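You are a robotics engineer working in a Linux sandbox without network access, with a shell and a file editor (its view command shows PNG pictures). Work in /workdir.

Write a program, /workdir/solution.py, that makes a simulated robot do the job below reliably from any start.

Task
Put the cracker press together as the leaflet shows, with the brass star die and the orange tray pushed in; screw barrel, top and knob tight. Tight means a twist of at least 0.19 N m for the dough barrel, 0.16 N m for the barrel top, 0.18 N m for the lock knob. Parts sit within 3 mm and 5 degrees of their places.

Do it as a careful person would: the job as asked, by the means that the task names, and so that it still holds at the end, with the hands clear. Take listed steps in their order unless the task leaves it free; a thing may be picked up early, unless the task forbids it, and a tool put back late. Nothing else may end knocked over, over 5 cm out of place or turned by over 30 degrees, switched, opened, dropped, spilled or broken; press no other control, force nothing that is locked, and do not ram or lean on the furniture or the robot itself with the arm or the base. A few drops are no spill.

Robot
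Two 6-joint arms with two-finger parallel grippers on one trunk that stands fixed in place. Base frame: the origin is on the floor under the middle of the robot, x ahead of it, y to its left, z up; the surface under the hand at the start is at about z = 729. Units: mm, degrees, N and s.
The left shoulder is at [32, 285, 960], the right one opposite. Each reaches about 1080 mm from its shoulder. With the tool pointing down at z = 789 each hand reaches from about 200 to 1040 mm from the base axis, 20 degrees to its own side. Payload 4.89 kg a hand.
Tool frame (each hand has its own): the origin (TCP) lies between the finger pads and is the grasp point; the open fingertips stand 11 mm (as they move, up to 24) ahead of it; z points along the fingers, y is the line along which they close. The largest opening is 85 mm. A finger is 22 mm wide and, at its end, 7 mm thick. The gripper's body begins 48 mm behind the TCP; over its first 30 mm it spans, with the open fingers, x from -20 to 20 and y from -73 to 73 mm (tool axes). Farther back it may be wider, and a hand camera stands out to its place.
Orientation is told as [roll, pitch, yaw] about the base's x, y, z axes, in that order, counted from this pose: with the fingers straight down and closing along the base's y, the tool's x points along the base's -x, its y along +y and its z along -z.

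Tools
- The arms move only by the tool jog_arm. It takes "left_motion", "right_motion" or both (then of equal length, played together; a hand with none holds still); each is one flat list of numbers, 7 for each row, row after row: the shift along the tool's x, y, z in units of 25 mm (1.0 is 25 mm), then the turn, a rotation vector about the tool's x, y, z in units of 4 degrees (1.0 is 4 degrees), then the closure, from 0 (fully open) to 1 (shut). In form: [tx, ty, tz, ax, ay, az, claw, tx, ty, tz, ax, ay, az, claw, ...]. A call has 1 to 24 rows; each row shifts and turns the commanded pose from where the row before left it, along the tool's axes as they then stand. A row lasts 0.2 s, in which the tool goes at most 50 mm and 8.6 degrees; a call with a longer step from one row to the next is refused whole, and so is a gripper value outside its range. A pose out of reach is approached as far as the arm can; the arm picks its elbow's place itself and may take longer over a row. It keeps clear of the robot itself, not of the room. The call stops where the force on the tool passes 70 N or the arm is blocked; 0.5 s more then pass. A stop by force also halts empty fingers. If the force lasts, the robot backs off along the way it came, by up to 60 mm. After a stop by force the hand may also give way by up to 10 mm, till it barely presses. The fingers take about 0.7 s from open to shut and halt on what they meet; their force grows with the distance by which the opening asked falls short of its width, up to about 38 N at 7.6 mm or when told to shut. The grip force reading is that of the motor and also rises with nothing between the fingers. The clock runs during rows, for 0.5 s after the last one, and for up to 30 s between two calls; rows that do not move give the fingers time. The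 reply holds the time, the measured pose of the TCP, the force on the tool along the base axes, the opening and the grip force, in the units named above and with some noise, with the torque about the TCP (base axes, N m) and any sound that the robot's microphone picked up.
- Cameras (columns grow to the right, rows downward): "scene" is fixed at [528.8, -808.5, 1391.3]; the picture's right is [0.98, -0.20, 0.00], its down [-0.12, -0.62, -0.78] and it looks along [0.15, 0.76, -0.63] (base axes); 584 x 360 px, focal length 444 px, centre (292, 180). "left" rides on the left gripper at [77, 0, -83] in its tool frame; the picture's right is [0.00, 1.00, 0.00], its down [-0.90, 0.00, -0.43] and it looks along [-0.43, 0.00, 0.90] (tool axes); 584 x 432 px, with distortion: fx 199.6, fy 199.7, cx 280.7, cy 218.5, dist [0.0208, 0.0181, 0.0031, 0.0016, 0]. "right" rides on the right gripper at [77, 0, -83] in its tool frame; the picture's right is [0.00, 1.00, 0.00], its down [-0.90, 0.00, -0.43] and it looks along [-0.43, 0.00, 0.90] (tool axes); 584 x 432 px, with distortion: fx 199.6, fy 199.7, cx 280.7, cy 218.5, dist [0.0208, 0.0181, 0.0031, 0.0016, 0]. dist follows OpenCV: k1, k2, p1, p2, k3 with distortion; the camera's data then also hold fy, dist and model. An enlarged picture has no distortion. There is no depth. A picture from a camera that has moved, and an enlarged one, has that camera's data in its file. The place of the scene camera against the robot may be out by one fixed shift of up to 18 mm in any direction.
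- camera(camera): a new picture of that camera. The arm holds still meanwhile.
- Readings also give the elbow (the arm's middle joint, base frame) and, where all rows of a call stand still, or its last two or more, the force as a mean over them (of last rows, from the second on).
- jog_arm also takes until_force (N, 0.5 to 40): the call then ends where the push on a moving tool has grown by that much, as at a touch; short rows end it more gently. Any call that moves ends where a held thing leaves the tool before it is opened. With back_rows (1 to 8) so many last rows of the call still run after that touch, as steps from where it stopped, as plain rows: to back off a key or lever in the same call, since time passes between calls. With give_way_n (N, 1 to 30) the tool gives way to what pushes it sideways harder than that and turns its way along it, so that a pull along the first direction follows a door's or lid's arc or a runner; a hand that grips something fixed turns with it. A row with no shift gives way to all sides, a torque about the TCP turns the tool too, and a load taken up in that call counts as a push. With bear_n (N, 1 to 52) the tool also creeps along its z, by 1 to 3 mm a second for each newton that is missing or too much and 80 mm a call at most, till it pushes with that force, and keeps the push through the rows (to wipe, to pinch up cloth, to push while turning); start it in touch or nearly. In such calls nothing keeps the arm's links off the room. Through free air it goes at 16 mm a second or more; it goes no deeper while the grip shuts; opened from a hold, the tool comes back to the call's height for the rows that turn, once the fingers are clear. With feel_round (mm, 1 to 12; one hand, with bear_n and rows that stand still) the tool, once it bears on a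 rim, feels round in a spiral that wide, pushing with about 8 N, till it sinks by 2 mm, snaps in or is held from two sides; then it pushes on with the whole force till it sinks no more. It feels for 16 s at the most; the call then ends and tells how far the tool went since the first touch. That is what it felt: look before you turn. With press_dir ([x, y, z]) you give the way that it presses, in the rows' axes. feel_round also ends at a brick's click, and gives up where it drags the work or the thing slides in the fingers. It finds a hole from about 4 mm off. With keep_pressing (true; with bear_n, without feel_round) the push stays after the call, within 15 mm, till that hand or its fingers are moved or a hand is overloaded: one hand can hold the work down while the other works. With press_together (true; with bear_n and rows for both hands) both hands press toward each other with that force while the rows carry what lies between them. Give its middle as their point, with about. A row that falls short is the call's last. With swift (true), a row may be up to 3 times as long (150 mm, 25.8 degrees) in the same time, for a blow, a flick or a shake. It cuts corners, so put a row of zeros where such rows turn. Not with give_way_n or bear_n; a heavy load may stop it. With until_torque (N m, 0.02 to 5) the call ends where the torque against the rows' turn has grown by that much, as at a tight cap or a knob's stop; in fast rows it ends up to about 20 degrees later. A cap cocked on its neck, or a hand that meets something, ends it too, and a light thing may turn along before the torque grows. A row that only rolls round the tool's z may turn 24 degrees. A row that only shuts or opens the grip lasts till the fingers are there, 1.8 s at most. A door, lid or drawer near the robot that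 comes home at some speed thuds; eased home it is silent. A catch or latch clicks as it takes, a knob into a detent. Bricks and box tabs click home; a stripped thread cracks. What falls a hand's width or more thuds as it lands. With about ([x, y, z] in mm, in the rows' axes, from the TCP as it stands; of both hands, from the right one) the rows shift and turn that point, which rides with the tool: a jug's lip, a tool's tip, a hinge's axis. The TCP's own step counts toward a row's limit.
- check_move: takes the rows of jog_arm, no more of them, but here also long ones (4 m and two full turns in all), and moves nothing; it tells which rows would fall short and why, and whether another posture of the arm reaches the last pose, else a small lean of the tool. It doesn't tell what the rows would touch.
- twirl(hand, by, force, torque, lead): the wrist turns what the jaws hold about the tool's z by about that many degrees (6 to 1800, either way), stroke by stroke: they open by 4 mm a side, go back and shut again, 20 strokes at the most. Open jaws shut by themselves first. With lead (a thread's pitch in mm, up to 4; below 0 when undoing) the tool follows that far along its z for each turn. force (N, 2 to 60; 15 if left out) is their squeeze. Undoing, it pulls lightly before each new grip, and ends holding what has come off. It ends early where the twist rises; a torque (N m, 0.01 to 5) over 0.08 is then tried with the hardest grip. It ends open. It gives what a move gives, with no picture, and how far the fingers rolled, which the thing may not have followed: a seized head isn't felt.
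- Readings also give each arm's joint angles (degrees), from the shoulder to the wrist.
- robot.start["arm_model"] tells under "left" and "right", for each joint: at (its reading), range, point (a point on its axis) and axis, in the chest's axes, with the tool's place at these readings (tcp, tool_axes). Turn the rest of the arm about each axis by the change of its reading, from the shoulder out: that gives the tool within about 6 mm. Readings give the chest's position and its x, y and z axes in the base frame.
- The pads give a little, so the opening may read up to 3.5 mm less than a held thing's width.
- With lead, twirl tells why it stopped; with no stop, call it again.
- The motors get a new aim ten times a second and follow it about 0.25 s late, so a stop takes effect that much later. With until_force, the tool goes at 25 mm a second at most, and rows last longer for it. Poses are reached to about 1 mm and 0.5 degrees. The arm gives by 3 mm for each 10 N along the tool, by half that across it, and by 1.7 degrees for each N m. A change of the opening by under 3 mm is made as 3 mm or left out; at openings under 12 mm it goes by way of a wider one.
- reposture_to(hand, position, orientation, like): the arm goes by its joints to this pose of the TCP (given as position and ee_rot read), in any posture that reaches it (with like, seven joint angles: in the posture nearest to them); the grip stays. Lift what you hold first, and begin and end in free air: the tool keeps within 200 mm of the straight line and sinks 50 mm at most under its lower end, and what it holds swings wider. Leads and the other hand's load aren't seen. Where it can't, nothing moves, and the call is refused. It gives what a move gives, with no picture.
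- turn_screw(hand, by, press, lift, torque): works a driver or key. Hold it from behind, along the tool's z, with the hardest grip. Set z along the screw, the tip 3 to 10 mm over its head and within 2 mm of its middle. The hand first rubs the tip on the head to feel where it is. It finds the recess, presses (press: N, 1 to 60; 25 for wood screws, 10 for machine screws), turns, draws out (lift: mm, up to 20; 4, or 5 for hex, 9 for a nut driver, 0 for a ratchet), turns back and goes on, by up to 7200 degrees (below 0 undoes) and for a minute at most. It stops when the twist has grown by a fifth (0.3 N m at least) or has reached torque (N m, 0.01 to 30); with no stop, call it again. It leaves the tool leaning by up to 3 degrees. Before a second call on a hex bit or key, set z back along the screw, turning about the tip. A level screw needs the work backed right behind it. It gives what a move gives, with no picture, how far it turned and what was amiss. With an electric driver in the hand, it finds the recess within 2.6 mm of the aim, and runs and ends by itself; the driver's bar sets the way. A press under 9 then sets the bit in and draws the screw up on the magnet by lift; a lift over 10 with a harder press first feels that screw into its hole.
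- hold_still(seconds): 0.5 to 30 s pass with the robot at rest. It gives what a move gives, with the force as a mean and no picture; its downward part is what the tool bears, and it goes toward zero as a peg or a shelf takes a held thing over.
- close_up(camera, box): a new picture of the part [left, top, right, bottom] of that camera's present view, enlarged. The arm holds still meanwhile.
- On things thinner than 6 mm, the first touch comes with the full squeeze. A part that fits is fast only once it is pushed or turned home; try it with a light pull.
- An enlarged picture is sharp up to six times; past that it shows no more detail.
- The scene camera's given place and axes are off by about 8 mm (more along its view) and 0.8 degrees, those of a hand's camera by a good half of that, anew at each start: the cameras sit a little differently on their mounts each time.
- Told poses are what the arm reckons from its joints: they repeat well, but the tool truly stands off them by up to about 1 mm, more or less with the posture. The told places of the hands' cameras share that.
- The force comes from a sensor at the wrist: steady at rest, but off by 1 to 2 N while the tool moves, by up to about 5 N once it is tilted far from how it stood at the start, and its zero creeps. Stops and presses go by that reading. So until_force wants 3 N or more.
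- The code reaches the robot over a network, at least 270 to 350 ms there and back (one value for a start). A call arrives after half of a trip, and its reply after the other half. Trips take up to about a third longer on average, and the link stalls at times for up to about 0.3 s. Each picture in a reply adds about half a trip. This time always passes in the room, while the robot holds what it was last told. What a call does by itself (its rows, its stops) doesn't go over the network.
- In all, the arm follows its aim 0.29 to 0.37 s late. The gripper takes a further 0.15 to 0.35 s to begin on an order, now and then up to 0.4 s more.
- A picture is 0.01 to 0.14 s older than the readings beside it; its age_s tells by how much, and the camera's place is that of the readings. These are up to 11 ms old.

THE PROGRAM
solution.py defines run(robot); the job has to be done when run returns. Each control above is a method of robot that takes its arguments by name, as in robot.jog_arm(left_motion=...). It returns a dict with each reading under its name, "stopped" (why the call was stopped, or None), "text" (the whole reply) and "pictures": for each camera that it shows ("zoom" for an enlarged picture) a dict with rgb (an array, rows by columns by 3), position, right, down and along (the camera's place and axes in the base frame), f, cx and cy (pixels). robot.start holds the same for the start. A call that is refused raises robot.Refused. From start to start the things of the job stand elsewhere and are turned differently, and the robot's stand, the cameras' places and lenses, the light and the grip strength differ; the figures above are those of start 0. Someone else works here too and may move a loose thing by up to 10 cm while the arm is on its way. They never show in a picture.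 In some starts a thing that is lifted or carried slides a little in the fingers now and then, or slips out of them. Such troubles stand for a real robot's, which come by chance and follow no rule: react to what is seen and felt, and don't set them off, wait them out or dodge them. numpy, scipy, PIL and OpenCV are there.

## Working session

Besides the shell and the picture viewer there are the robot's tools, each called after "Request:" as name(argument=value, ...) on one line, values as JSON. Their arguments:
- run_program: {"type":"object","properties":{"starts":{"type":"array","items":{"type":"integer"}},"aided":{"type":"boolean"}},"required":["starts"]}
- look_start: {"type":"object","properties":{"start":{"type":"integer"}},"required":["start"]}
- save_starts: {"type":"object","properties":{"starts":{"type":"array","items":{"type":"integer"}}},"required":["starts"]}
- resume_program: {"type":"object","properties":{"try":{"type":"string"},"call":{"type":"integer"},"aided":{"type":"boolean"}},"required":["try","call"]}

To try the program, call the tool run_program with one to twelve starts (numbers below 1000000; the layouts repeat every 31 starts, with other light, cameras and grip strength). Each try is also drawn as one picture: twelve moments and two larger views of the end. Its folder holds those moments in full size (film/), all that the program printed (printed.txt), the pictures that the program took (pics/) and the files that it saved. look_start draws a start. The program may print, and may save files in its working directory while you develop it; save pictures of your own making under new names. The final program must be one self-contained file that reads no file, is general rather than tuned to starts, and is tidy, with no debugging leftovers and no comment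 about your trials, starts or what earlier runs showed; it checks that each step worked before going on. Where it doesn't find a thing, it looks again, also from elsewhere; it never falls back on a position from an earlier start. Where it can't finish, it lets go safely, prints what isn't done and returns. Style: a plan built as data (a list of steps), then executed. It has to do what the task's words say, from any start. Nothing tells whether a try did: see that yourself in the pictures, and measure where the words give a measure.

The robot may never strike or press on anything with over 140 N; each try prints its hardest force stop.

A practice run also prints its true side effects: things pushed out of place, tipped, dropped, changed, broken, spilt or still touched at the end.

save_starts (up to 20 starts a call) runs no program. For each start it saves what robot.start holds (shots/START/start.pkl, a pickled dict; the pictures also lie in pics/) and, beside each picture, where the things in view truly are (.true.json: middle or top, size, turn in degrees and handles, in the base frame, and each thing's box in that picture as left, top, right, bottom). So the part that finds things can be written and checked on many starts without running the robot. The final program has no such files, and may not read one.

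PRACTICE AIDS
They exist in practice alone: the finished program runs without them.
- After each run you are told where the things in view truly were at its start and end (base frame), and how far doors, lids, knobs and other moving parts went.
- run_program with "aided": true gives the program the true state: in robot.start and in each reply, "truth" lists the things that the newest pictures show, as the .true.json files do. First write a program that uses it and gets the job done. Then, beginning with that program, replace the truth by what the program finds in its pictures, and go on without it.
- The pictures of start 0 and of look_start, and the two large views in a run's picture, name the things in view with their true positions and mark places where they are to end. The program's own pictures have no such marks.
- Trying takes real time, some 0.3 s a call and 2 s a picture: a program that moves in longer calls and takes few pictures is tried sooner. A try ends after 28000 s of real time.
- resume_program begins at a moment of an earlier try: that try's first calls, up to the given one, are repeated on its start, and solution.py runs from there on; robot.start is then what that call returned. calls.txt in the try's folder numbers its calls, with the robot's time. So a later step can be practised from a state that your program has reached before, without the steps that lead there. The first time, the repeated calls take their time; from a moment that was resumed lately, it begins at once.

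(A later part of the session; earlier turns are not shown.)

View /workdir/runs/044_start26/film.png

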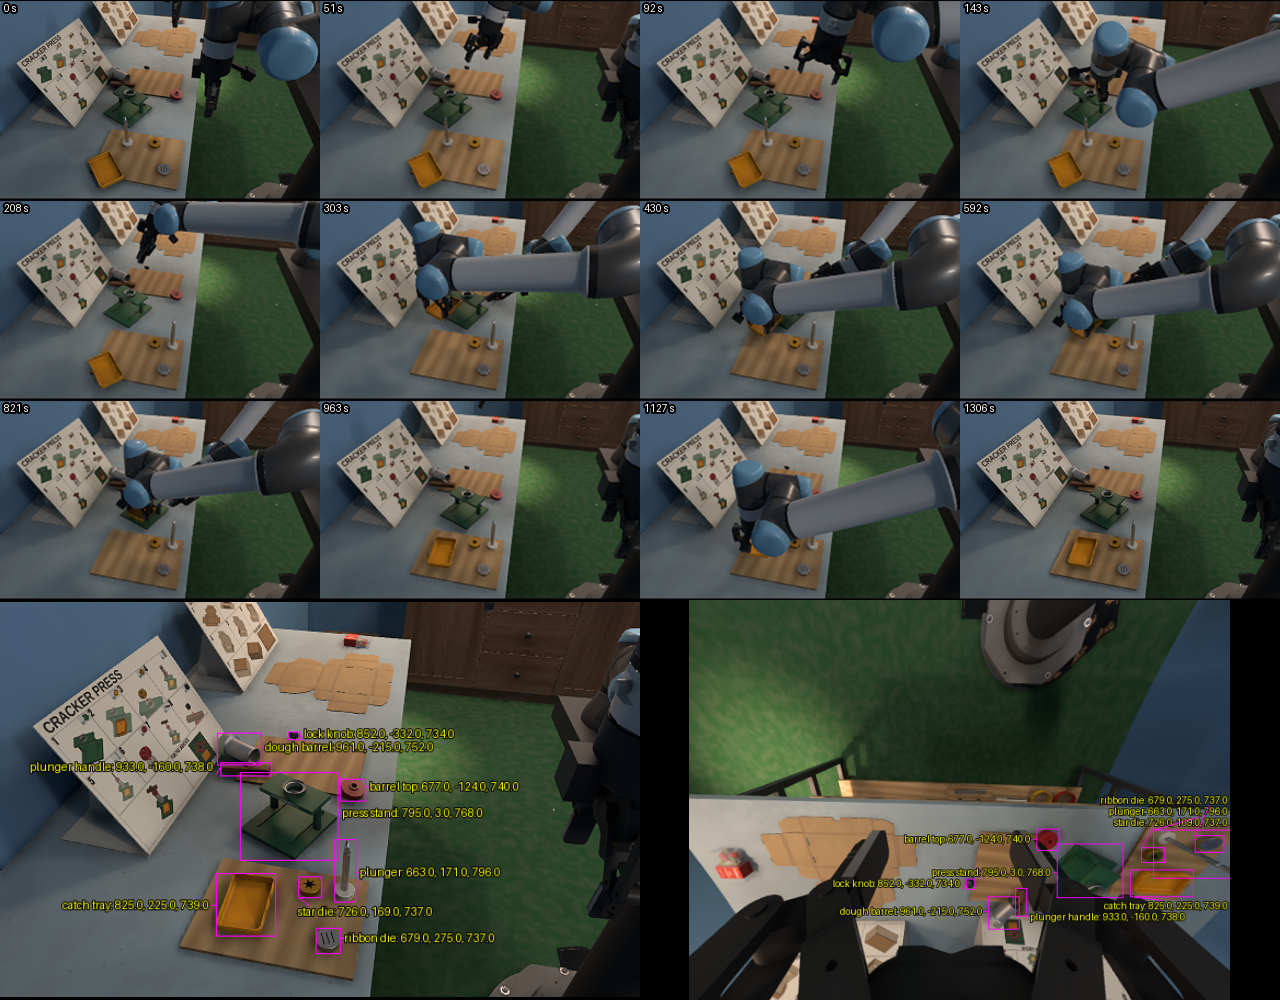

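```bash
cd /workdir && wc -l src/* && cat src/01* src/02* src/03*
```

```text
  109 src/01_head.py
  111 src/02_shapes.py
  126 src/03_things.py
  272 src/04_arm.py
  303 src/05_vision.py
  150 src/06_finding.py
  133 src/07_grips.py
  206 src/08_handling.py
  346 src/09_mounting.py
   54 src/10_plan.py
 1810 total
"""Assemble the cracker press as its leaflet shows."""
import collections
import contextlib
import functools
import itertools

import cv2
import numpy as np
from scipy import ndimage
from scipy.spatial.distance import cdist
from scipy.spatial.transform import Rotation

# ---------------------------------------------------------------- geometry
# A pose is a 4 x 4 matrix; lengths are mm and angles degrees.

X, Y, Z = np.eye(3)


def unit(v):
    v = np.asarray(v, float)
    return v / np.maximum(np.linalg.norm(v, axis=-1, keepdims=True), 1e-9)


def length(v):
    return float(np.linalg.norm(v))


def wrap(angle, period=360.0):
    return (angle + period / 2) % period - period / 2


def shift(x, y=None, z=None):
    pose = np.eye(4)
    pose[:3, 3] = x if y is None else (x, y, z)
    return pose


def turn(axis, angle, about=(0, 0, 0)):
    x, y, z = unit(axis)
    cross = np.array([[0, -z, y], [z, 0, -x], [-y, x, 0]])
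    a = np.radians(angle)
    pose = np.eye(4)
    pose[:3, :3] += np.sin(a) * cross + (1 - np.cos(a)) * cross @ cross
    pose[:3, 3] = about - pose[:3, :3] @ about
    return pose


def inverse(pose):
    back = np.eye(4)
    back[:3, :3] = pose[:3, :3].T
    back[:3, 3] = -pose[:3, 3] @ pose[:3, :3]
    return back


def carry(pose, points):
    """Points moved by a pose, or by each of a stack of poses."""
    offset = pose[:3, 3] if pose.ndim == 2 else pose[:, None, :3, 3]
    return np.asarray(points, float) @ pose[..., :3, :3].swapaxes(-1, -2) + offset


def place(pose):
    return pose[:3, 3].copy()


def angle_between(a, b):
    return float(np.degrees(np.arccos(np.clip(unit(a) @ unit(b), -1, 1))))


def heading(v):
    return float(np.degrees(np.arctan2(v[1], v[0])))


def tilt(pose):
    return angle_between(pose[:3, 2], Z)


def swing(a, b, about=(0, 0, 0)):
    """The shortest turn that takes the direction a to the direction b."""
    axis = np.cross(a, b)
    if length(axis) < 1e-6:
        axis = np.cross(a, (0.6, 0.8, 0.01))
    return turn(axis, angle_between(a, b), about)


def nudge(step, about=(0, 0, 0)):
    """The motion of six numbers: a shift and a rotation vector."""
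    return shift(step[:3]) @ turn(step[3:], length(step[3:]), about)


def motion(start, end):
    """The six numbers that take one pose to another, in the first one's axes."""
    step = inverse(start) @ end
    return np.r_[place(step), Rotation.from_matrix(step[:3, :3]).as_rotvec(degrees=True)]


def pointing_down(point, yaw=0.0):
    return shift(point) @ turn(Z, yaw) @ turn(Y, 180)


def slant(bearing, lean):
    """The direction that leans from straight down toward a bearing."""
    return carry(turn(Z, bearing) @ turn(Y, -lean), -Z)


def spun_like(goal, pose, period):
    """The goal turned about its z by as many periods as bring it nearest to a pose."""
    spin = heading((inverse(goal) @ pose)[:3, 0])
    return goal @ turn(Z, spin - wrap(spin, period))

# ------------------------------------------------------------------ shapes


def outline(half_x, half_y, corner, z, centre=(0, 0)):
    """A level rectangle with rounded corners, anticlockwise; a circle if all three sizes are equal."""
    if corner >= max(half_x, half_y):
        a = np.radians(np.arange(0, 360, 7.5))
        points = corner * np.c_[np.cos(a), np.sin(a)]
    else:
        points = np.array([(sx * (half_x - corner) + corner * np.cos(a), sy * (half_y - corner) + corner * np.sin(a))
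                           for k, (sx, sy) in enumerate([(1, 1), (-1, 1), (-1, -1), (1, -1)])
                           for a in np.radians(90 * k + np.linspace(0, 90, 5 if corner > 0 else 1))])
    return np.c_[points + centre, np.full(len(points), float(z))]


def circle(radius, z):
    return outline(radius, radius, radius, z)


class Solid:
    """A convex body: an outline extruded along z and drawn in as its profile of (inset, z) pairs says."""

    def __init__(self, half_x, half_y, corner, profile, centre):
        loops = np.array([outline(half_x - d, half_y - d, corner - d, z, centre) for d, z in profile])
        ahead = np.roll(loops, -1, axis=1)
        sides = unit(np.cross(ahead[:-1] - loops[:-1], loops[1:] - loops[:-1]))
        cap = np.tile(Z, (1, loops.shape[1], 1))
        faces = np.concatenate([-cap, sides, cap])
        self.edges = np.concatenate([
            np.stack([loops, ahead, faces[:-1], faces[1:]], 2).reshape(-1, 4, 3),
            np.stack([loops[:-1], loops[1:], sides, np.roll(sides, 1, 1)], 2).reshape(-1, 4, 3)])
        self.normals = np.vstack([sides.reshape(-1, 3), -Z, Z])
        self.offsets = (self.normals * np.vstack([loops[:-1].reshape(-1, 3), loops[0, 0], loops[-1, 0]])).sum(1)
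        self.corners = loops.reshape(-1, 3)
        low, high = profile[0][1], profile[-1][1]
        self.middle = np.array([*centre, (low + high) / 2])
        self.core = np.array([half_x - corner, half_y - corner, (high - low) / 2])
        self.corner = corner

    def distance(self, points):
        """The signed distance to the prism round the body."""
        x, y, z = np.moveaxis(np.abs(points - self.middle) - self.core, -1, 0)
        flat = np.hypot(np.maximum(x, 0), np.maximum(y, 0)) + np.minimum(np.maximum(x, y), 0) - self.corner
        return np.hypot(np.maximum(flat, 0), np.maximum(z, 0)) + np.minimum(np.maximum(flat, z), 0)

    def crossed(self, points, rays, margin):
        """Which stretches from points to points + rays pass through the body grown by margin."""
        rate = rays @ self.normals.T
        rate[np.abs(rate) < 1e-9] = 1e-9
        t = (self.offsets + margin - points @ self.normals.T) / rate
        return np.where(rate < 0, t, 0).max(1) < np.where(rate > 0, t, 1).min(1)


def lathe(*profile, centre=(0, 0)):
    """A solid of revolution from (radius, z) pairs."""
    widest = max(radius for radius, _ in profile)
    return Solid(widest, widest, widest, [(widest - radius, z) for radius, z in profile], centre)


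def block(half_x, half_y, low, high, corner=0.0, ease=0.0, centre=(0, 0)):
    """A box; corner rounds its upright edges and ease its top and bottom ones."""
    arc = [(ease * (1 - np.sin(a)), ease * (1 - np.cos(a))) for a in np.radians([0, 30, 60, 90] if ease else [0])]
    return Solid(half_x, half_y, corner, [(d, low + z) for d, z in arc] + [(d, high - z) for d, z in arc[::-1]], centre)


class Shape:
    """Solids and the marks on their top and bottom faces, sampled along every edge that a camera may see."""

    def __init__(self, solids, above=(), below=(), spacing=2.5):
        self.solids = solids
        edges = [solid.edges for solid in solids]
        for loops, facing in ((above, Z), (below, -Z)):
            for loop in loops:
                normal = np.tile(facing, (len(loop), 1))
                edges.append(np.stack([loop, np.roll(loop, -1, 0), normal, normal], 1))
        start, end, left, right = np.concatenate(edges).transpose(1, 0, 2)
        size = np.linalg.norm(end - start, axis=1)
        count = np.maximum(np.ceil(size / spacing).astype(int), 1)
        edge = np.repeat(np.arange(len(size)), count)
        along = np.concatenate([(np.arange(n) + 0.5) / n for n in count])
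        self.points = start[edge] + along[:, None] * (end - start)[edge]
        self.tangents = unit(end - start)[edge]
        self.left, self.right = left[edge], right[edge]
        bend = (self.left * self.right).sum(1)
        self.sharp = (bend < 0.75) | (self.left == self.right).all(1)
        self.share = (size / count)[edge] / spacing
        self.corners = np.vstack([solid.corners for solid in solids])
        self.middle = (self.corners.min(0) + self.corners.max(0)) / 2
        self.radius = np.linalg.norm(self.corners - self.middle, axis=1).max()
        self.height = self.corners[:, 2].max()
        cubes = np.round(self.points / (0.2 * self.radius + 3))
        self.skin = self.points[np.unique(cubes, axis=0, return_index=True)[1]]

    def distance(self, points):
        return np.min([solid.distance(points) for solid in self.solids], 0)

    def crossed(self, points, rays, margin):
        return np.any([solid.crossed(points, rays, margin) for solid in self.solids], 0)

    def seen_from(self, eye):
        """Indices of the edge samples in sight, and their outward directions (zero off the silhouette)."""
        rays = eye - self.points
        a, b = (rays * self.left).sum(1) > 0, (rays * self.right).sum(1) > 0
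        index = np.flatnonzero((a != b) | (self.sharp & a))
        index = index[~self.crossed(self.points[index], rays[index], -0.15)]
        out = unit(np.cross(self.tangents[index], rays[index]))
        out *= np.sign((out * (self.left + self.right)[index]).sum(1))[:, None]
        backed = self.crossed(self.points[index] + 0.6 * out - rays[index], 2 * rays[index], 0)
        return index, out * (~backed & (a != b)[index])[:, None]


# ------------------------------------------------------------------ things
# Each thing's frame has its origin under its axis and z up; the stand's front is its -y.

STAR = np.array([(r * np.cos(a), r * np.sin(a), 0) for r, a in zip([12.9, 5.3] * 6, np.radians(np.arange(0, 360, 30)))])
DIE = lathe((19.4, 0), (20, 0.6), (20, 12.4), (19.4, 13))
BOARD = Shape([block(100, 140, 0, 8)], spacing=8)
SHAPES = {
    "stand": Shape([block(70, 75, 2, 12, 2.6, 2.5, (0, -20)), block(66, 32, 70, 80), lathe((23.7, 80), (23.7, 91)),
                    block(43, 2.6, 12, 22, centre=(0, 41.6)),
                    *[lathe((9, 12), (9, 70), centre=(x, 0)) for x in (-56, 56)],
                    *[block(2, 54.3, 12, 16.5, centre=(x, -15.4)) for x in (-41.2, 41.2)]], spacing=4),
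    "tray": Shape([Solid(38, 58.2, 7.5, [(3, 0), (1.6, 0.6), (1, 2), (0, 16.8), (0.4, 17.6), (1.2, 18)], (0, 0))],
                  [outline(35.3, 55.5, 4.8, 17.5)]),
    "top": Shape([lathe((27, 0), (27, 16)), lathe((11, 16), (11, 22))], [circle(6.4, 22)], [circle(22.5, 0)]),
    "star die": Shape([DIE], [STAR + 13 * Z], [STAR], spacing=1.5),
    "handle": Shape([block(58, 12, 0, 16, 3.1, 3)], [outline(4.6, 4.6, 0, 16)], [outline(4.6, 4.6, 0, 0)]),
    "knob": Shape([lathe((9, 0), (9, 4)), lathe((13.8, 4), (13.8, 12), (13.3, 15), (8, 16.4), (1, 17))],
                  [], [circle(3.2, 0)], spacing=1.5),
    "left board": BOARD,
    "right board": BOARD,
    "leaflet": Shape([block(210, 148, -2, 0, centre=(0, 148))], spacing=10),
    "barrel": Shape([lathe((28, 0), (28, 22), (22, 26)), lathe((22, 26), (22, 100))],
                    [circle(19, 100)], [circle(24.5, 0)]),
    "plunger": Shape([lathe((18.2, 0), (18.2, 13)), lathe((6, 13), (6, 104)), block(4, 4, 104, 118),
                      lathe((3, 118), (3, 131))]),
    "ribbon die": Shape([DIE], [outline(11, 0.8, 0, 13, (0, y)) for y in (-8, 0, 8)]),
}

# Colours as the logarithms of brightness, red over green and blue over green: their means and spreads.
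WOOD = (4.55, 0.23, -0.35), (0.5, 0.06, 0.08)
TINTS = {
    "table": ((4.75, -0.08, 0.02), (0.6, 0.1, 0.1)),
    "stand": ((3.85, -0.57, -0.31), (0.6, 0.18, 0.13)),
    "tray": ((4.1, 0.43, -1.3), (0.9, 0.14, 0.35)),
    "top": ((4.0, 1.2, 0.04), (0.6, 0.3, 0.15)),
    "star die": ((3.95, 0.19, -0.9), (0.55, 0.11, 0.22)),
    "handle": ((4.05, 0.39, -0.3), (0.45, 0.07, 0.08)),
    "knob": ((3.55, 0.0, 0.0), (0.35, 0.11, 0.11)),
    "left board": WOOD,
    "right board": WOOD,
    "leaflet": ((4.95, 0.03, -0.06), (0.5, 0.06, 0.06)),
    "barrel": ((4.6, 0.0, 0.0), (0.7, 0.13, 0.16)),
    "plunger": ((4.75, 0.04, -0.06), (0.6, 0.08, 0.1)),
    "ribbon die": ((4.45, -0.04, 0.05), (0.4, 0.1, 0.13)),
}
SHADE = np.array([0.87, 0.6, 0.5])   # what a hand's shadow leaves of a colour

# The tilts at which each thing may rest.
RESTS = {"stand": (0,), "tray": (0,), "top": (0, 18, 90, 160, 180), "star die": (0, 22, 90), "handle": (0, 90),
         "knob": (0, 40, 90, 156, 180), "left board": (0,), "right board": (0,), "leaflet": (60,),
         "barrel": (0, 94, 180), "plunger": (0, 28, 55, 76, 97), "ribbon die": (0, 22)}

# The turn about its axis that leaves each thing as it was; 1 for the round ones.
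SYMMETRY = {"stand": 360, "tray": 180, "top": 1, "star die": 60, "handle": 180, "knob": 1, "left board": 180,
            "right board": 180, "leaflet": 360, "barrel": 1, "plunger": 1, "ribbon die": 180}


class Trouble(Exception):
    """Something went otherwise than planned; the step may be tried again."""


class Thing:
    """A thing that lies on the table, or rides with a carrier: a hand or the stand."""

    def __init__(self, name):
        self.name, self.shape = name, SHAPES[name]
        self.views, self.fumbles = [], 0
        self.put(None)

    def put(self, pose, carrier=None):
        self.carrier, self.offset = carrier, inverse(carrier.pose) @ pose if carrier else pose

    @property
    def pose(self):
        return self.carrier.pose @ self.offset if self.carrier else self.offset

    @property
    def middle(self):
        return carry(self.pose, self.shape.middle)


class Cell:
    """The robot, its latest readings and what is known of the table."""

    def __init__(self, robot):
        self.robot = robot
        self.reading = robot.start
        self.lenses = robot.start["pictures"]
        self.arms = [Arm(self, "left"), Arm(self, "right")]
        self.driver = self.arms[1]
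        self.things = {name: Thing(name) for name in SHAPES}
        self.stand = self.things["stand"]
        self.boards = [thing for thing in self.things.values() if thing.shape is BOARD]
        self.table, self.left_wall = 730.0, 520.0
        self.chance = np.random.default_rng(0)

    def call(self, control, **arguments):
        reply = getattr(self.robot, control)(**arguments)
        if "left_position" in reply:
            self.reading = reply
        return reply

    def nearest_arm(self, point):
        return min(self.arms, key=lambda arm: arm.distance(point))

    def appoint_driver(self):
        """Leave the screwing to the other arm if that is clearly nearer to the press."""
        axis = place(self.stand.pose)
        if self.driver.other.distance(axis) < self.driver.distance(axis) - 2.5:
            self.driver = self.driver.other

    def obstacles(self, ignore=()):
        return [thing for thing in self.things.values() if thing.pose is not None and thing not in ignore
                and thing.carrier not in [*ignore, *self.arms]]

    def clearance(self, centres, radii, ignore=(), enough=60.0):
        """For each set of spheres, its distance to the table, the wall and the things, up to enough."""
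        gaps = np.minimum(np.minimum(centres[..., 2] - self.table, self.left_wall - centres[..., 1]) - radii, enough)
        radii = np.broadcast_to(radii, gaps.shape)
        for thing in self.obstacles(ignore):
            near = ((centres - thing.middle) ** 2).sum(-1) < (thing.shape.radius + radii + enough) ** 2
            if near.any():
                distance = thing.shape.distance(carry(inverse(thing.pose), centres[near]))
                gaps[near] = np.minimum(gaps[near], distance - radii[near])
        return gaps.min(-1)
```

```bash
cd /workdir && cat src/04* src/07*
```

```text
# -------------------------------------------------------------------- arms

UPPER_ARM, FOREARM, WRIST_OFFSET, WRIST_LINK, TOOL_LENGTH = 425, 392, 134, 100, 242
ROLL_LIMIT = 170
WIDEST = 85
LIMB_RADII = (72,) * 8 + (100,) * 3
CAMERA = shift(77, 0, -83) @ turn(Y, -25.5) @ turn(Z, 90)


def fingertip(opening):
    """How far the fingertips stand ahead of the TCP."""
    return 11 + 54 * (np.sqrt(1 - ((opening / 2 - 5) / 57.15) ** 2) - 0.755)


@functools.lru_cache(maxsize=None)
def hand_spheres(opening):
    """Rows of x, y, z and radius that cover the gripper and, last, its camera, in the tool's frame."""
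    pad, tip = opening / 2, fingertip(opening)
    finger = [(x, pad + y, tip - 0.5, 0.5) for x in (-10.5, 10.5) for y in (0.5, 7)]
    finger += [(x, pad + 3.8, tip - z, 3.8) for x in (-7.5, 0, 7.5) for z in (3.8, 10.5)]
    finger += [(x, pad + 6.5, tip - z, 6.5) for x in (-5, 5) for z in (19, 27, 35, 43)]
    bend = np.arcsin((pad - 5) / 57.15) - np.radians(34)
    knuckle, joint = np.array([30.6 + 32 * np.cos(bend), -83.4 - 32 * np.sin(bend)]), np.array([pad + 25, tip - 51])
    finger += [(x, *p, 10) for x in (-6, 6) for p in [*np.linspace(knuckle, joint, 4), (pad + 15, tip - 44), (44, -82)]]
    finger += [(x, *p, 9) for x in (-12, 0, 12) for p in np.linspace((pad + 9, tip - 49), (18, -66), 3)]
    body = [(0, y, -69, 21.5) for y in (-20, 0, 20)] + [(0, y, -92, 33) for y in (-12, 12)]
    body += [(0, 0, -z, 43) for z in (128, 160, 195)] + [(0, 0, -245, 60), (0, 0, -275, 58)]
    body += [(-40, 0, -92, 25), (-40, 0, -112, 25), (55, 0, -115, 18), (83, 0, -98, 26)]
    return np.array(finger + [(x, -y, z, r) for x, y, z, r in finger] + body, float)


def in_rows(start, end):
    """The poses that divide a step so that no row turns farther than a row may."""
    step = motion(start, end)
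    count = int(length(step[3:]) / (8.3 if length(step[:5]) > 1e-5 else 23.5)) + 1
    return [start @ nudge(step * (k + 1) / count) for k in range(count)]


class Posture:
    """How an arm stands for each of some TCP places and tool directions, with its elbow up."""

    def __init__(self, arm, points, axes):
        self.wrist = points - TOOL_LENGTH * axes
        x, y, _ = (self.wrist - arm.base).T
        bearing = np.arctan2(y, x) - np.arcsin(np.clip(arm.inward * WRIST_OFFSET / np.hypot(x, y), -1, 1))
        out = np.c_[np.cos(bearing), np.sin(bearing), 0 * x]
        across = np.cross(Z, out)
        self.link = unit(np.cross(axes, across))
        self.knuckle = self.wrist - WRIST_LINK * self.link
        self.cuff = self.knuckle - arm.inward * WRIST_OFFSET * across
        span = np.linalg.norm(self.cuff - arm.base, axis=1, keepdims=True)
        along = (self.cuff - arm.base) / span
        part = np.minimum((span ** 2 + UPPER_ARM ** 2 - FOREARM ** 2) / (2 * span), UPPER_ARM)
        self.elbow = arm.base + part * along + np.sqrt(UPPER_ARM ** 2 - part ** 2) * np.cross(along, across)
        self.stretch = span[:, 0] / (UPPER_ARM + FOREARM)
        self.fine = ((0.4 < self.stretch) & (self.stretch < 0.988) & (np.abs((axes * across).sum(1)) < 0.92)
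                     & (self.link[:, 2] > -0.8) & ((self.link * out).sum(1) > 0.1))
        self.strain = ((self.stretch - np.clip(self.stretch, 0.47, 0.9)) / 0.02) ** 2

    def rolls(self, poses):
        """The angle of the last joint for tool poses with these places and directions."""
        x = poses[:, :3, 0]
        return np.degrees(np.arctan2((np.cross(x, self.link) * poses[:, :3, 2]).sum(1), -(x * self.link).sum(1)))

    def spheres(self):
        """Centres of spheres that cover the wrist, the forearm and, last, the room that the robot keeps round them."""
        wrist = [self.knuckle, (self.knuckle + self.wrist) / 2, (self.knuckle + self.cuff) / 2]
        forearm = [self.cuff + k * (self.elbow - self.cuff) for k in (0, 0.15, 0.3, 0.5, 0.7)]
        return np.stack(wrist + forearm + [self.wrist + k * (self.elbow - self.wrist) for k in (0.25, 0.45, 0.65)], 1)


class Arm:
    def __init__(self, cell, side):
        self.cell, self.side = cell, side
        self.inward = -1 if side == "left" else 1
        self.base = np.add(cell.reading["chest position"], (60, -420 * self.inward, 0))
        self.opening = min(self.read("width"), WIDEST)
        self.aim = self.pose
        self.mount, self.cast = np.zeros(6), np.zeros(3)
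        self.load, self.span = None, 0

    def read(self, name):
        return np.array(self.cell.reading[f"{self.side}_{name}"], float)

    @property
    def pose(self):
        pose = shift(self.read("position"))
        pose[:3, :3] = Rotation.from_euler("xyz", self.read("ee_rot"), degrees=True).as_matrix()
        return pose @ turn(Y, 180)

    @property
    def other(self):
        return next(arm for arm in self.cell.arms if arm is not self)

    def distance(self, points):
        return np.linalg.norm((points - self.base)[..., :2], axis=-1)

    def bearing(self, point):
        return heading(point - self.base)

    def posture(self, poses):
        return Posture(self, poses[:, :3, 3], poses[:, :3, 2])

    def roll(self, pose):
        return float(self.posture(pose[None]).rolls(pose[None])[0])

    def spheres(self, poses, opening=None):
        """Centres (one set for each pose) and radii of spheres that cover the hand and the forearm."""
        hand = hand_spheres(round(float(self.read("width") if opening is None else opening)))
        limb = self.posture(poses).spheres()
        return np.concatenate([carry(poses, hand[:, :3]), limb], 1), np.r_[hand[:, 3], LIMB_RADII]

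    def clearance(self, poses, opening=None, ignore=()):
        """For each pose, the room that the arm has from the table, the things on it and the other arm."""
        centres, radii = self.spheres(poses, opening)
        room = self.cell.clearance(centres, 1.1 * radii, ignore)
        if self.other in ignore:
            return room
        theirs, sizes = self.other.spheres(self.other.pose[None])
        mine, big = radii > 9.5, sizes > 9.5
        apart = cdist(centres[:, mine].reshape(-1, 3), theirs[0, big]) - sizes[big]
        return np.minimum(room, (apart.min(1).reshape(len(poses), -1) - radii[mine]).min(1))

    def cheapest(self, poses, costs, room, standoff=0):
        """The pose of least cost that is in reach, also from a standoff, and has that much room."""
        posture, before = self.posture(poses), self.posture(poses @ shift(0, 0, -standoff))
        usable = np.flatnonzero(posture.fine & before.fine & (np.abs(posture.rolls(poses)) < ROLL_LIMIT))
        usable = usable[np.argsort((costs + posture.strain)[usable])]
        for k in range(0, len(usable), 40):
            some = poses[usable[k:k + 40]]
            free = self.clearance(some) > room
            if free.any():
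                return some[free][0]
        return None

    def sweep(self, waypoints, step, angle):
        """Poses one row apart through waypoints of place, tool direction and roll, eased at both ends."""
        w = np.array([np.r_[point, axis, roll] for point, axis, roll in waypoints])
        rows = [max(length(b[:3] - a[:3]) / step, 1e-3,
                    (1.3 * angle_between(a[3:6], b[3:6]) + abs(b[6] - a[6]) + 0.1 * length(b[:2] - a[:2])) / angle)
                for a, b in zip(w, w[1:])]
        marks = np.r_[0, np.cumsum(rows)]
        pace = np.r_[0.3, 0.65, np.ones(max(int(marks[-1]) - 1, 0)), 0.65, 0.3, 0.1]
        w = np.array([np.interp(np.cumsum(pace) / pace.sum() * marks[-1], marks, column) for column in w.T]).T
        axes, rolls = unit(w[:, 3:6]), np.radians(w[:, 6:])
        link = Posture(self, w[:, :3], axes).link
        x = -np.cos(rolls) * link - np.sin(rolls) * np.cross(axes, link)
        poses = np.tile(np.eye(4), (len(w), 1, 1))
        poses[:, :3] = np.stack([x, np.cross(axes, x), axes, w[:, :3]], 2)
        return poses

    def waypoint(self, pose, height=0.0, draw=0.0):
        """A pose as a waypoint: raised to a height, and drawn toward the shoulder as told or as the reach demands."""
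        point = place(pose)
        if height or draw:
            point[2] = max(point[2], height)
            points = point + np.arange(draw, draw + 250, 10)[:, None] * unit((self.base - point) * (1, 1, 0))
            point = points[np.argmax(Posture(self, points, np.tile(pose[:3, 2], (len(points), 1))).stretch < 0.965)]
        return point, pose[:3, 2], self.roll(pose)

    def route(self, goal):
        """The best of some ways to a pose: short, in reach and well clear of everything."""
        step, angle = (22, 6) if self.load else (30, 7)
        ends = self.waypoint(self.aim), self.waypoint(goal)
        heights = [max(self.aim[2, 3], goal[2, 3])] + [self.cell.table + h for h in (150, 220, 290, 360, 430)]
        ways = [[]] + [[self.waypoint(self.aim, h, a), self.waypoint(goal, h, b)]
                       for h in heights for a, b in ((0, 0), (90, 0), (0, 90), (170, 170), (-90, -40))]
        options = sorted((self.sweep([ends[0], *way, ends[1]], step, angle) for way in ways), key=len)
        best, least = None, np.inf
        for poses in options:
            if len(poses) < least and self.posture(poses).fine[1:].all():
                room = self.clearance(poses)
                if self.load:
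                    skin = carry(poses @ self.load.offset, self.load.shape.skin)
                    room = np.minimum(room, self.cell.clearance(skin, 0))
                cost = len(poses) + ((np.maximum(50 - room, 0) / 20) ** 3).sum()
                if cost < least and room.min() > min(8, room[0] - 1, room[-1] - 1):
                    best, least = poses, cost
        if best is None:
            raise Trouble(f"the {self.side} arm finds no free way")
        return best

    def play(self, poses, **options):
        """Run the tool through poses, one a row; returns why it stopped early, if it did."""
        poses = [pose for pair in zip([self.aim, *poses], poses) for pose in in_rows(*pair)]
        for k in range(0, len(poses), 24):
            aims = [self.aim, *poses[k:k + 24]]
            rows = [[*motion(*pair) / (25, 25, 25, 4, 4, 4), 1 - self.opening / WIDEST] for pair in zip(aims, aims[1:])]
            rows = {f"{self.side}_motion": np.round(rows, 5).ravel().tolist()}
            reply = self.cell.call("jog_arm", **rows, **options)
            error, hindered = motion(aims[-1], self.pose), "out of reach" in reply["text"]
            if reply["stopped"] or hindered or "bear_n" in options:
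                self.aim = self.pose
            else:
                self.aim = aims[-1] @ nudge(0.3 * error)
            if self.load and self.read("width") < self.span - 4:
                raise Trouble(f"the {self.unload().name} slipped out of the fingers")
            if reply["stopped"]:
                return reply["stopped"]
            if hindered and length(error[:3]) > 8:
                raise Trouble(f"the {self.side} arm fell short of its aim")
        return None

    def travel(self, goal):
        """Go to a pose through free air."""
        stopped = self.play(self.route(goal))
        if stopped or length(place(self.pose) - place(goal)) > 12:
            raise Trouble(f"the {self.side} arm did not get through: {stopped or 'it fell short'}")

    def glide(self, goal, speed=60.0, **options):
        """Go straight to a pose near by, at a speed in mm a second."""
        return self.play(self.sweep([self.waypoint(self.aim), self.waypoint(goal)], 0.2 * speed, 4), **options)

    def spin(self, angle, rate=22.5, **options):
        """Roll the tool about its z, by at most rate degrees a row."""
        angles = np.linspace(0, angle, int(abs(angle) / rate) + 2)[1:]
        return self.play([self.aim @ turn(Z, a) for a in angles], **options)

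    def park(self):
        rest = pointing_down((430, -400 * self.inward, 1080))
        if length(place(rest) - place(self.pose)) > 20:
            self.travel(rest)

    def grip(self, opening):
        self.opening = min(opening, WIDEST)
        self.play([self.aim])

    def clasp(self, thing):
        """Shut the fingers on a thing with their whole force."""
        self.grip(WIDTHS[thing.name] - 9)
        self.span = self.read("width")
        if abs(self.span - WIDTHS[thing.name] + 0.5) > 3:
            raise Trouble(f"the fingers did not close squarely on the {thing.name}")

    def unload(self):
        thing, self.load = self.load, None
        thing.put(thing.pose)
        return thing

    def face(self, point, direction, distance, roll=None, room=35):
        """Bring the camera to look at a point as nearly as may be along a direction and from a distance."""
        sight = CAMERA @ turn(X, 16)
        sides = [unit(np.cross(direction, carry(turn(Z, a), X))) for a in range(10, 370, 45)]
        directions = [direction] + [carry(turn(side, lean), direction) for side in sides for lean in (12, 25, 40)]
        spins = np.array([turn(Z, a) @ inverse(sight) for a in range(0, 360, 15)])
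        poses, costs = [], []
        for d, farther in itertools.product(directions, (1, 1.2, 1.5)):
            poses.append(shift(point) @ swing(Z, d) @ shift(0, 0, -distance * farther) @ spins)
            costs += [angle_between(d, direction) + 60 * (farther - 1)] * len(spins)
        poses = np.concatenate(poses)
        rolls = self.posture(poses).rolls(poses)
        costs += 0.08 * np.abs(rolls - self.roll(self.aim)) if roll is None else 0.4 * np.abs(rolls - roll)
        goal = self.cheapest(poses, costs, room)
        if goal is None:
            raise Trouble(f"the {self.side} camera finds no place to look from")
        self.travel(goal)

    def photograph(self, point, radius):
        """An enlarged picture of a ball round a point."""
        lens = self.cell.lenses[self.side]
        ball = carry(inverse(self.pose @ CAMERA), point) + radius * np.r_[np.eye(3), -np.eye(3)]
        spots = ball[:, :2] / np.maximum(ball[:, 2:], 20) * lens["f"] + (lens["cx"], lens["cy"])
        size = np.array(lens["rgb"].shape[1::-1])
        half = size / 2 * np.clip((np.ptp(spots, axis=0) / size).max(), 1 / 6, 1)
        middle = np.clip((spots.min(0) + spots.max(0)) / 2, half, size - half)
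        return self.enlarge(np.r_[middle - half, middle + half])

    def enlarge(self, box):
        reply = self.cell.call("close_up", camera=self.side, box=[int(v) for v in box])
        return View(reply["pictures"]["zoom"], self)



# ------------------------------------------------------------------- grips
# A grip is a pose of the tool in a thing's frame. The fingers always close at right angles to the thing's z.

WIDTHS = {"stand": 64, "tray": 75.5, "star die": 40, "barrel": 44, "plunger": 12, "top": 54, "handle": 24, "knob": 27.5}
GAP = 13        # by how much the fingers open wider than a thing
STANDOFF = 50   # from how far the hand goes straight to a thing, and a thing straight down


def grips_at(name, point, pitch, depth, yaw=0):
    """The two grips, camera above and below, that lean by pitch and have a point depth behind the fingertips."""
    grip = pointing_down(point, yaw) @ turn(Y, pitch) @ shift(0, 0, depth - fingertip(WIDTHS[name]))
    return [grip, grip @ turn(Z, 180)]


def down_to(name, level, pitches, yaws=(0,), y=0, depth=10):
    """Grips whose fingers reach to a level of the thing."""
    a = np.radians(np.abs(pitches))
    heights = level + np.copysign(11 * np.sin(a), np.cos(a)) + depth * np.cos(a)
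    return [grip for pitch, z in zip(pitches, heights) for yaw in yaws
            for grip in grips_at(name, (0, y, z), pitch, depth, yaw)]


def across(name, level, beyond, pitches):
    """Grips whose fingers cross the thing's axis at a level and reach that far beyond it."""
    return [grip for pitch, a in zip(pitches, np.radians(pitches))
            for grip in grips_at(name, (0, 0, level), pitch, (beyond - 11 * abs(np.cos(a))) / np.sin(a))]


STYLES = {
    "stand": [turn(X, cant, 75 * Z) @ grip for x in (0, -40, 40) for pitch in range(-45, 46, 15)
              for cant in (0, -12, 12) for grip in grips_at("stand", (x, 0, 75), pitch, 20)],
    "tray": down_to("tray", 7, (0, -12, 12, -25, 25, -38, 38), (90,), -41) + down_to("tray", 4, (20, 35), (90,)),
    "star die": down_to("star die", 5, (0, 12, 24), (0, 20, 40)) + down_to("star die", 2.5, (24, 36), (0, 20, 40)),
    "barrel": (down_to("barrel", 66, (0, 15, 30)) + across("barrel", 54, 18, range(45, 121, 15))
               + across("barrel", 63, 13, (135,))),
    "plunger": down_to("plunger", 84, (0, 15, 30, 45)) + across("plunger", 55, 9, range(45, 136, 15)),
    "top": down_to("top", 2.5, (0, 15, 30, 45)) + down_to("top", 19.5, (135,)),
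    "handle": down_to("handle", 3, (0, 15, 30, 45)),
    "knob": down_to("knob", 3, (0, 15, 30, 45)),
}

# Less sure grips, for a thing that lies awkwardly.
MAKESHIFTS = {
    "stand": [turn(X, cant, 75 * Z) @ grip for x in (-40, 40) for pitch in range(-60, 61, 20)
              for cant in (-22, 22) for grip in grips_at("stand", (x, 0, 75), pitch, 20)],
    "tray": [grip for y in (-35, 0) for grip in down_to("tray", 9, range(-45, 46, 15), (90,), y)],
    "star die": (down_to("star die", 6, (0, 24, 36), (10, 40))
                 + down_to("star die", 2, (35, 48), (0, 15, 30, 45), depth=6)
                 + down_to("star die", 11, (132,), (0, 15, 30, 45), depth=6)),
    "barrel": (down_to("barrel", 82, (0, 25, 50)) + across("barrel", 50, 9, range(45, 136, 15))
               + across("barrel", 75, 11, range(45, 136, 15))),
    "plunger": [grip for level in (35, 55, 85) for grip in across("plunger", level, 5.5, range(45, 136, 15))],
    "top": down_to("top", 7, (0, 20, 40, 60)) + down_to("top", 12, (120, 135, 150)),
    "handle": (down_to("handle", 7, (0, 20, 40, 55))
               + [shift(30, 0, 0) @ grip for grip in down_to("handle", 6, (-30, 0, 30))]),
    "knob": (down_to("knob", 6.5, (0, 20, 35, 50)) + down_to("knob", 2.5, (35, 45, 58), depth=4.5)
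             + down_to("knob", 14.5, (122, 135, 145), depth=4.5)),
}

# For each thing, one row for each style of grip and one column for each turn that leaves the thing as it was.
GRIPS = {name: np.array([[turn(Z, a) @ style for a in range(0, 360, max(SYMMETRY[name], 15))]
                         for style in STYLES[name] + MAKESHIFTS[name]]) for name in STYLES}

Move = collections.namedtuple("Move", "cost arm grip goal")


def grip_costs(cell, thing, path, ignore=()):
    """For each arm and grip, the cost of holding a thing along a path and of taking or leaving it at the path's end."""
    grips, width = GRIPS[thing.name].reshape(-1, 4, 4), WIDTHS[thing.name]
    stages = [(pose @ grips, width) for pose in reversed(path)]
    stages += [(path[-1] @ grips @ shift(0, 0, -back), min(width + GAP, WIDEST)) for back in (0, STANDOFF)]
    costs = np.tile((np.degrees(np.arccos(np.clip(-stages[0][0][:, 2, 2], -1, 1))) / 15) ** 2, (2, 1))
    for arm, cost in zip(cell.arms, costs):
        for poses, _ in stages:
            posture = arm.posture(poses)
            fine = posture.fine & (posture.stretch < 0.98) & (np.abs(posture.rolls(poses)) < ROLL_LIMIT - 8)
            cost += np.where(fine, posture.strain / len(stages), np.inf)
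        for poses, opening in stages:
            usable = np.isfinite(cost)
            if usable.any():
                room = arm.clearance(poses[usable], opening, [thing, arm.other, *ignore])
                cost[usable] += np.where(room > 1.2, 8 / (np.abs(room) + 1), np.inf)
    costs = costs.reshape(2, *GRIPS[thing.name].shape[:2])
    costs[:, len(STYLES[thing.name]):] += 20
    return costs


def resting_costs(cell, thing, pose):
    """The costs of the grips that take a thing straight up from a pose, or set it straight down there."""
    return grip_costs(cell, thing, [shift(0, 0, STANDOFF) @ pose, pose])


def best_move(cell, thing, takes, leaves, goal):
    """The cheapest way to take a thing and leave it at a goal, from the costs of the grips at both ends."""
    total = takes.min(2) + leaves.min(2)
    side, style = np.unravel_index(total.argmin(), total.shape)
    take, leave, grips = takes[side, style].argmin(), leaves[side, style].argmin(), GRIPS[thing.name][style]
    return Move(total.min(), cell.arms[side], grips[take], goal @ grips[leave] @ inverse(grips[take]))


def stopovers(cell, thing, avoid):
    """For each way that a thing can rest, the handiest free place on each board that is not near a point to avoid."""
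    lying = [rest for rest in RESTS[thing.name] if 85 < rest < 100]
    turns = [turn(Z, yaw) for yaw in range(0, SYMMETRY[thing.name], 45)]
    turns += [turn(Z, yaw) @ turn(X, rest) for rest in lying for yaw in range(0, 360, 45)]
    for turned, board in itertools.product(turns, cell.boards):
        pose = turned @ shift(-thing.shape.middle)
        pose[2, 3] += BOARD.height - carry(pose, thing.shape.corners)[:, 2].min()
        spots = carry(board.pose, [(x, y, 0) for x in range(-60, 61, 20) for y in range(-100, 101, 20)])
        skin = spots[:, None] + carry(pose, thing.shape.skin)
        inside = (BOARD.corners.max(0) - np.abs(carry(inverse(board.pose), skin)))[..., :2].min((1, 2))
        room = np.min([other.shape.distance(carry(inverse(other.pose), skin)).min(1)
                       for other in cell.obstacles([thing, *cell.boards])], 0)
        if avoid is not None:
            room = np.minimum(room, np.linalg.norm((skin - avoid)[..., :2], axis=2).min(1) - 90)
        reach = np.max([arm.distance(spots) for arm in cell.arms], 0)
        merit = 3 * np.minimum(room, 50) + 2 * np.minimum(inside, 30) - np.maximum(reach, 780)
        free = (room > 15) & (inside > 6)
        if free.any():
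            yield shift(spots[free][merit[free].argmax()]) @ pose


def best_stopover(cell, thing, takes, leaves=None, avoid=None):
    """The best move to a place on a board; with leaves, its cost includes that of going on from there."""
    moves = []
    for pose in stopovers(cell, thing, avoid):
        there = resting_costs(cell, thing, pose)
        onward = there.min() if leaves is None else min((there.min(2) + leaves.min(2)).min(), 150 + there.min())
        move = best_move(cell, thing, takes, there, pose)
        moves.append(move._replace(cost=move.cost + onward + tilt(pose) / 6))
    return min(moves, key=lambda move: move.cost, default=Move(np.inf, None, None, None))
```

```bash
cd /workdir && cat src/08* src/10*
```

```text
# ---------------------------------------------------------------- handling


def reach_for(arm, goal):
    """Go straight to a gripping pose, feeling for anything in the way."""
    if arm.glide(goal, 25, until_force=5):
        if length(place(arm.pose) - place(goal)) > 5:
            raise Trouble(f"the {arm.side} hand met something on its way")
        arm.glide(arm.aim @ shift(0, 0, -3))


def take(move, thing):
    """Grip a thing that was just located, after a last look at it; where the fingers have missed it, reach deeper."""
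    arm = move.arm
    if not np.isfinite(move.cost):
        raise Trouble(f"there is no way to grip the {thing.name}")
    arm.other.park()
    arm.grip(WIDTHS[thing.name] + GAP)
    arm.travel(thing.pose @ move.grip @ shift(0, 0, -STANDOFF))
    view = arm.photograph(thing.middle, thing.shape.radius + 10)
    pose, quality = fit(thing, thing.pose, [view], SHIFTING, 3)
    if quality < 0.8 * CREDIBLE or length(place(pose) - place(thing.pose)) > 5:
        raise Trouble(f"the {thing.name} is no longer where it was")
    for earlier in thing.views:
        earlier.doubt = 2
    thing.put(fit(thing, thing.pose, [*thing.views, view], np.minimum(leeway_of(thing), SETTLED), 2.5)[0])
    settle(arm.cell, thing)
    reach_for(arm, thing.pose @ move.grip @ shift(0, 0, 1.5 * (thing.fumbles % 3)))
    thing.fumbles += 1
    arm.clasp(thing)
    thing.fumbles = 0


def pick_up(move, thing):
    take(move, thing)
    move.arm.load = thing
    thing.put(thing.pose, move.arm)
    withdraw(move.arm)
    move.arm.glide(shift(0, 0, STANDOFF) @ move.arm.aim, 30)


def let_go(arm):
    if arm.load:
        arm.unload()
    arm.grip(arm.read("width") + GAP)
    arm.glide(arm.aim @ shift(0, 0, -STANDOFF))


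def measure_load(arm, views):
    """Note how a thing now sits in the fingers, if the views show it; tells whether they do."""
    thing, hand = arm.load, arm.pose
    pose, quality = fit(thing, thing.pose, views, HELD, 4)
    if quality < 1.35 * CREDIBLE:
        pivot = (0, 0, fingertip(arm.span) - 8)
        slid = [hand @ turn(Y, angle, pivot) @ shift(0, 0, out) @ thing.offset
                for angle in (0, -12, 12, -25, 25) for out in (0, 7, -7)]
        rival = best_fit(thing, [pose, *slid], views, SLIDING)
        if rival[1] > quality + 0.06:
            pose, quality = rival
    seen = quality > CREDIBLE and abs(angle_between(pose[:3, 2], hand[:3, 1]) - 90) < 3.5
    if seen:
        thing.put(pose, arm)
    return seen


def hand_for(thing, goal):
    """The pose of the hand that brings what it holds to a goal."""
    return spun_like(goal, thing.pose, SYMMETRY[thing.name]) @ inverse(thing.offset)


def set_down(move):
    arm, thing = move.arm, move.arm.load
    arm.travel(shift(0, 0, STANDOFF) @ move.goal @ inverse(thing.offset))
    measure_load(arm, [arm.photograph(thing.middle, thing.shape.radius + 10)])
    hand = hand_for(thing, move.goal)
    if not arm.glide(shift(0, 0, 10) @ hand, 25, until_force=4):
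        arm.glide(shift(0, 0, -10) @ hand, 6, until_force=3.5)
    let_go(arm)


def put_back(arm):
    """Set what a hand holds down on a board."""
    thing, grips = arm.load, GRIPS[arm.load.name]
    unlike = np.abs((thing.offset @ grips - np.eye(4)) * (1, 1, 1, 0.02)).sum((2, 3))
    takes = np.array([np.where((unlike == unlike.min()) & (each is arm), 0, np.inf) for each in arm.cell.arms])
    move = best_stopover(arm.cell, thing, takes)
    if not np.isfinite(move.cost):
        raise Trouble(f"there is no place to set the {thing.name} down")
    set_down(move)


def put_aside(cell, thing, avoid):
    locate(cell, thing)
    settle(cell, thing)
    move = best_stopover(cell, thing, resting_costs(cell, thing, thing.pose), avoid=avoid)
    pick_up(move, thing)
    set_down(move)


def shove(cell, thing):
    """Push a thing that cannot be gripped to where it can, with shut fingers; what stands on its edge falls over."""
    arm, middle, skin = cell.nearest_arm(thing.middle), thing.middle, carry(thing.pose, thing.shape.skin)
    arm.other.park()
    arm.grip(0)
    options = []
    for way in (slant(bearing, 90) for bearing in range(0, 360, 20)):
        behind = ((middle - skin) @ way).max()
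        tips = middle - (behind + 16) * way + 0.3 * (middle[2] - skin[:, 2].min()) * Z
        hands = np.array([pointing_down(tips, arm.bearing(tips)) @ turn(Y, -lean) @ turn(Z, roll)
                          @ shift(0, 0, -fingertip(0)) for lean in (0, 20, 35, 50) for roll in (0, 90)])
        hands = hands[arm.clearance(shift(55 * way) @ hands, 0, [thing]) > 2]
        hand = arm.cheapest(hands, np.arange(len(hands)), 2, STANDOFF) if len(hands) else None
        if hand is not None and cell.clearance(skin + 40 * way, 0, [thing]) > -3:
            then = min(resting_costs(cell, thing, shift(40 * way) @ thing.pose).min(), 80)
            options.append((then + behind + arm.distance(middle + 8 * way) + cell.chance.uniform(0, 10), way, hand))
    if not options:
        raise Trouble(f"there is no way to get at the {thing.name}")
    _, way, hand = min(options, key=lambda option: option[0])
    arm.travel(hand @ shift(0, 0, -STANDOFF))
    reach_for(arm, hand)
    arm.glide(shift(55 * way) @ hand, 15, until_force=5)
    arm.glide(arm.aim @ shift(0, 0, -STANDOFF))


# ------------------------------------------------------------------- stand

HEADROOM = 295   # the greatest height at which a hand stands upright over the press
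RUNWAY = -134    # where the tray is set down before it is pushed in


def blockers(cell, shape, poses, margin, ignore=()):
    """The things that a shape would come too near to in any of some poses."""
    backs = np.array([inverse(pose) for pose in poses])
    return [thing for thing in cell.obstacles([cell.stand, *ignore])
            if shape.distance(carry(backs @ thing.pose, thing.shape.points[::3])).min() < margin]


def ways_to_slide(cell):
    """Ways to slide the stand within reach over the bare table, each with its cost; first of all, to leave it."""
    stand, base = cell.stand, cell.stand.shape.solids[0]
    fixed = np.vstack([carry(thing.pose, thing.shape.points) for thing in [*cell.boards, cell.things["leaflet"]]])
    fixed = fixed[fixed[:, 2] < cell.table + 20]
    room = min(base.distance(carry(inverse(stand.pose), fixed)).min() - 1, 10)
    edge = min(fixed[:, 0].min() - 20, carry(stand.pose, base.corners)[:, 0].min())
    bearable = 0.984 if cell.things["tray"].carrier is stand else 0.978
    steps = itertools.product(range(-260, 81, 20), range(-120, 121, 15), range(-105, 106, 15))
    for cost, x, y, angle in sorted((np.hypot(x, y) / 10 + abs(angle) / 3, x, y, angle) for x, y, angle in steps):
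        over = carry(shift(x, y, HEADROOM) @ turn(Z, angle, stand.middle), place(stand.pose))
        if cell.nearest_arm(over).posture(pointing_down(over)[None]).stretch < (0.958 if cost else bearable):
            way = [shift(k * x, k * y, 0) @ turn(Z, k * angle, stand.middle) @ stand.pose for k in np.arange(1, 7) / 6]
            if (carry(way[-1], base.corners)[:, 0].min() >= edge
                    and all(base.distance(carry(inverse(pose), fixed)).min() > room for pose in reversed(way))):
                yield cost, way


def plan_slide(cell):
    """The best way to a place where the press can be put together, and the parts to clear away first."""
    stand, tray = cell.stand, cell.things["tray"]
    now, least, best = stand.pose, np.inf, None
    for cost, way in ways_to_slide(cell):
        if cost >= least:
            break
        clutter = blockers(cell, stand.shape, way, 12, cell.boards) if cost else []
        if tray.carrier is not stand:
            clutter += blockers(cell, tray.shape, [way[-1] @ shift(0, RUNWAY, 12)], 18, [tray, *cell.boards])
            stand.put(way[-1])
            strain = grip_costs(cell, tray, path_of(cell, tray), clutter).min()
            stand.put(now)
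            cost += 0 if strain < (8 if cost else 16) else np.inf
        cost += sum(12 if thing.name in FITTINGS else np.inf for thing in clutter)
        if cost < least:
            least, best = cost, (way, clutter)
    if best is None:
        raise Trouble("there is no place for the stand within reach")
    return best


def slide_stand(cell, way):
    """Take the stand by its bridge and slide it along a way as far as one grip allows, easing its weight."""
    stand = cell.stand
    takes = grip_costs(cell, stand, [stand.pose])
    moves = [best_move(cell, stand, takes, grip_costs(cell, stand, way[:k + 1]), pose) for k, pose in enumerate(way)
             if angle_between(pose[:3, 0], stand.pose[:3, 0]) < 50]
    move = min(enumerate(moves), key=lambda pair: pair[1].cost - 20 * pair[0])[1]
    take(move, stand)
    easing = {"bear_n": 9, "press_dir": move.arm.pose[2, :3].tolist()}
    move.arm.play([move.arm.aim] * 4, **easing)
    move.arm.glide(move.goal @ inverse(stand.pose) @ move.arm.aim, 30, **easing)
    let_go(move.arm)
    stand.put(move.goal)


def position_stand(cell):
    """See to it that the stand is where the arms can work on it."""
    for _ in range(10):
        locate(cell, cell.stand)
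        way, clutter = plan_slide(cell)
        if clutter:
            put_aside(cell, clutter[0], carry(way[-1], (0, RUNWAY, 0)))
        elif np.allclose(way[-1], cell.stand.pose):
            return cell.appoint_driver()
        else:
            slide_stand(cell, way)
    raise Trouble("the stand does not go where it should")


# -------------------------------------------------------------------- plan

PLAN = [
    ("survey the table", survey),
    ("slide the tray in", mount, "tray"),
    ("lay the star die in the ring", mount, "star die"),
    ("set the barrel on the ring", mount, "barrel"),
    ("screw the barrel tight", tighten, "barrel"),
    ("put the plunger in the barrel", mount, "plunger"),
    ("set the top on the barrel", mount, "top"),
    ("screw the top tight", tighten, "top"),
    ("find how the shank is turned", find_shank),
    ("put the handle on the shank", mount, "handle"),
    ("set the knob on the stud", mount, "knob"),
    ("screw the knob tight", lock_knob),
    ("turn the handle along the bridge", turn_handle, along_bridge, 2),
    ("see that the tray is still in", recheck, "tray"),
]
ATTEMPTS = 8


def free_hands(cell):
    """Set down whatever is held, open the hands and take them away from the work."""
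    for arm in sorted(cell.arms, key=lambda arm: arm.load is not None):
        with contextlib.suppress(Trouble, cell.robot.Refused):
            if arm.load:
                withdraw(arm)
                put_back(arm)
        with contextlib.suppress(Trouble, cell.robot.Refused):
            if not arm.load and cell.clearance(place(arm.pose)[None], 0) < 40:
                let_go(arm)
            arm.park()


def carry_out(cell, title, action, *arguments):
    """Try a step until it has worked, looking the table over when it keeps failing; tells whether it worked."""
    for attempt in range(ATTEMPTS):
        try:
            if attempt % 3 == 2 and action is not survey:
                take_stock(cell)
            action(cell, *arguments)
            return True
        except (Trouble, cell.robot.Refused) as trouble:
            print(f"{title}: {trouble}")
            free_hands(cell)
    return False


def run(robot):
    cell = Cell(robot)
    left = list(itertools.dropwhile(lambda step: carry_out(cell, *step), PLAN))
    free_hands(cell)
    print("Not done: " + "; ".join(step[0] for step in left) if left else "The press is assembled.")
```

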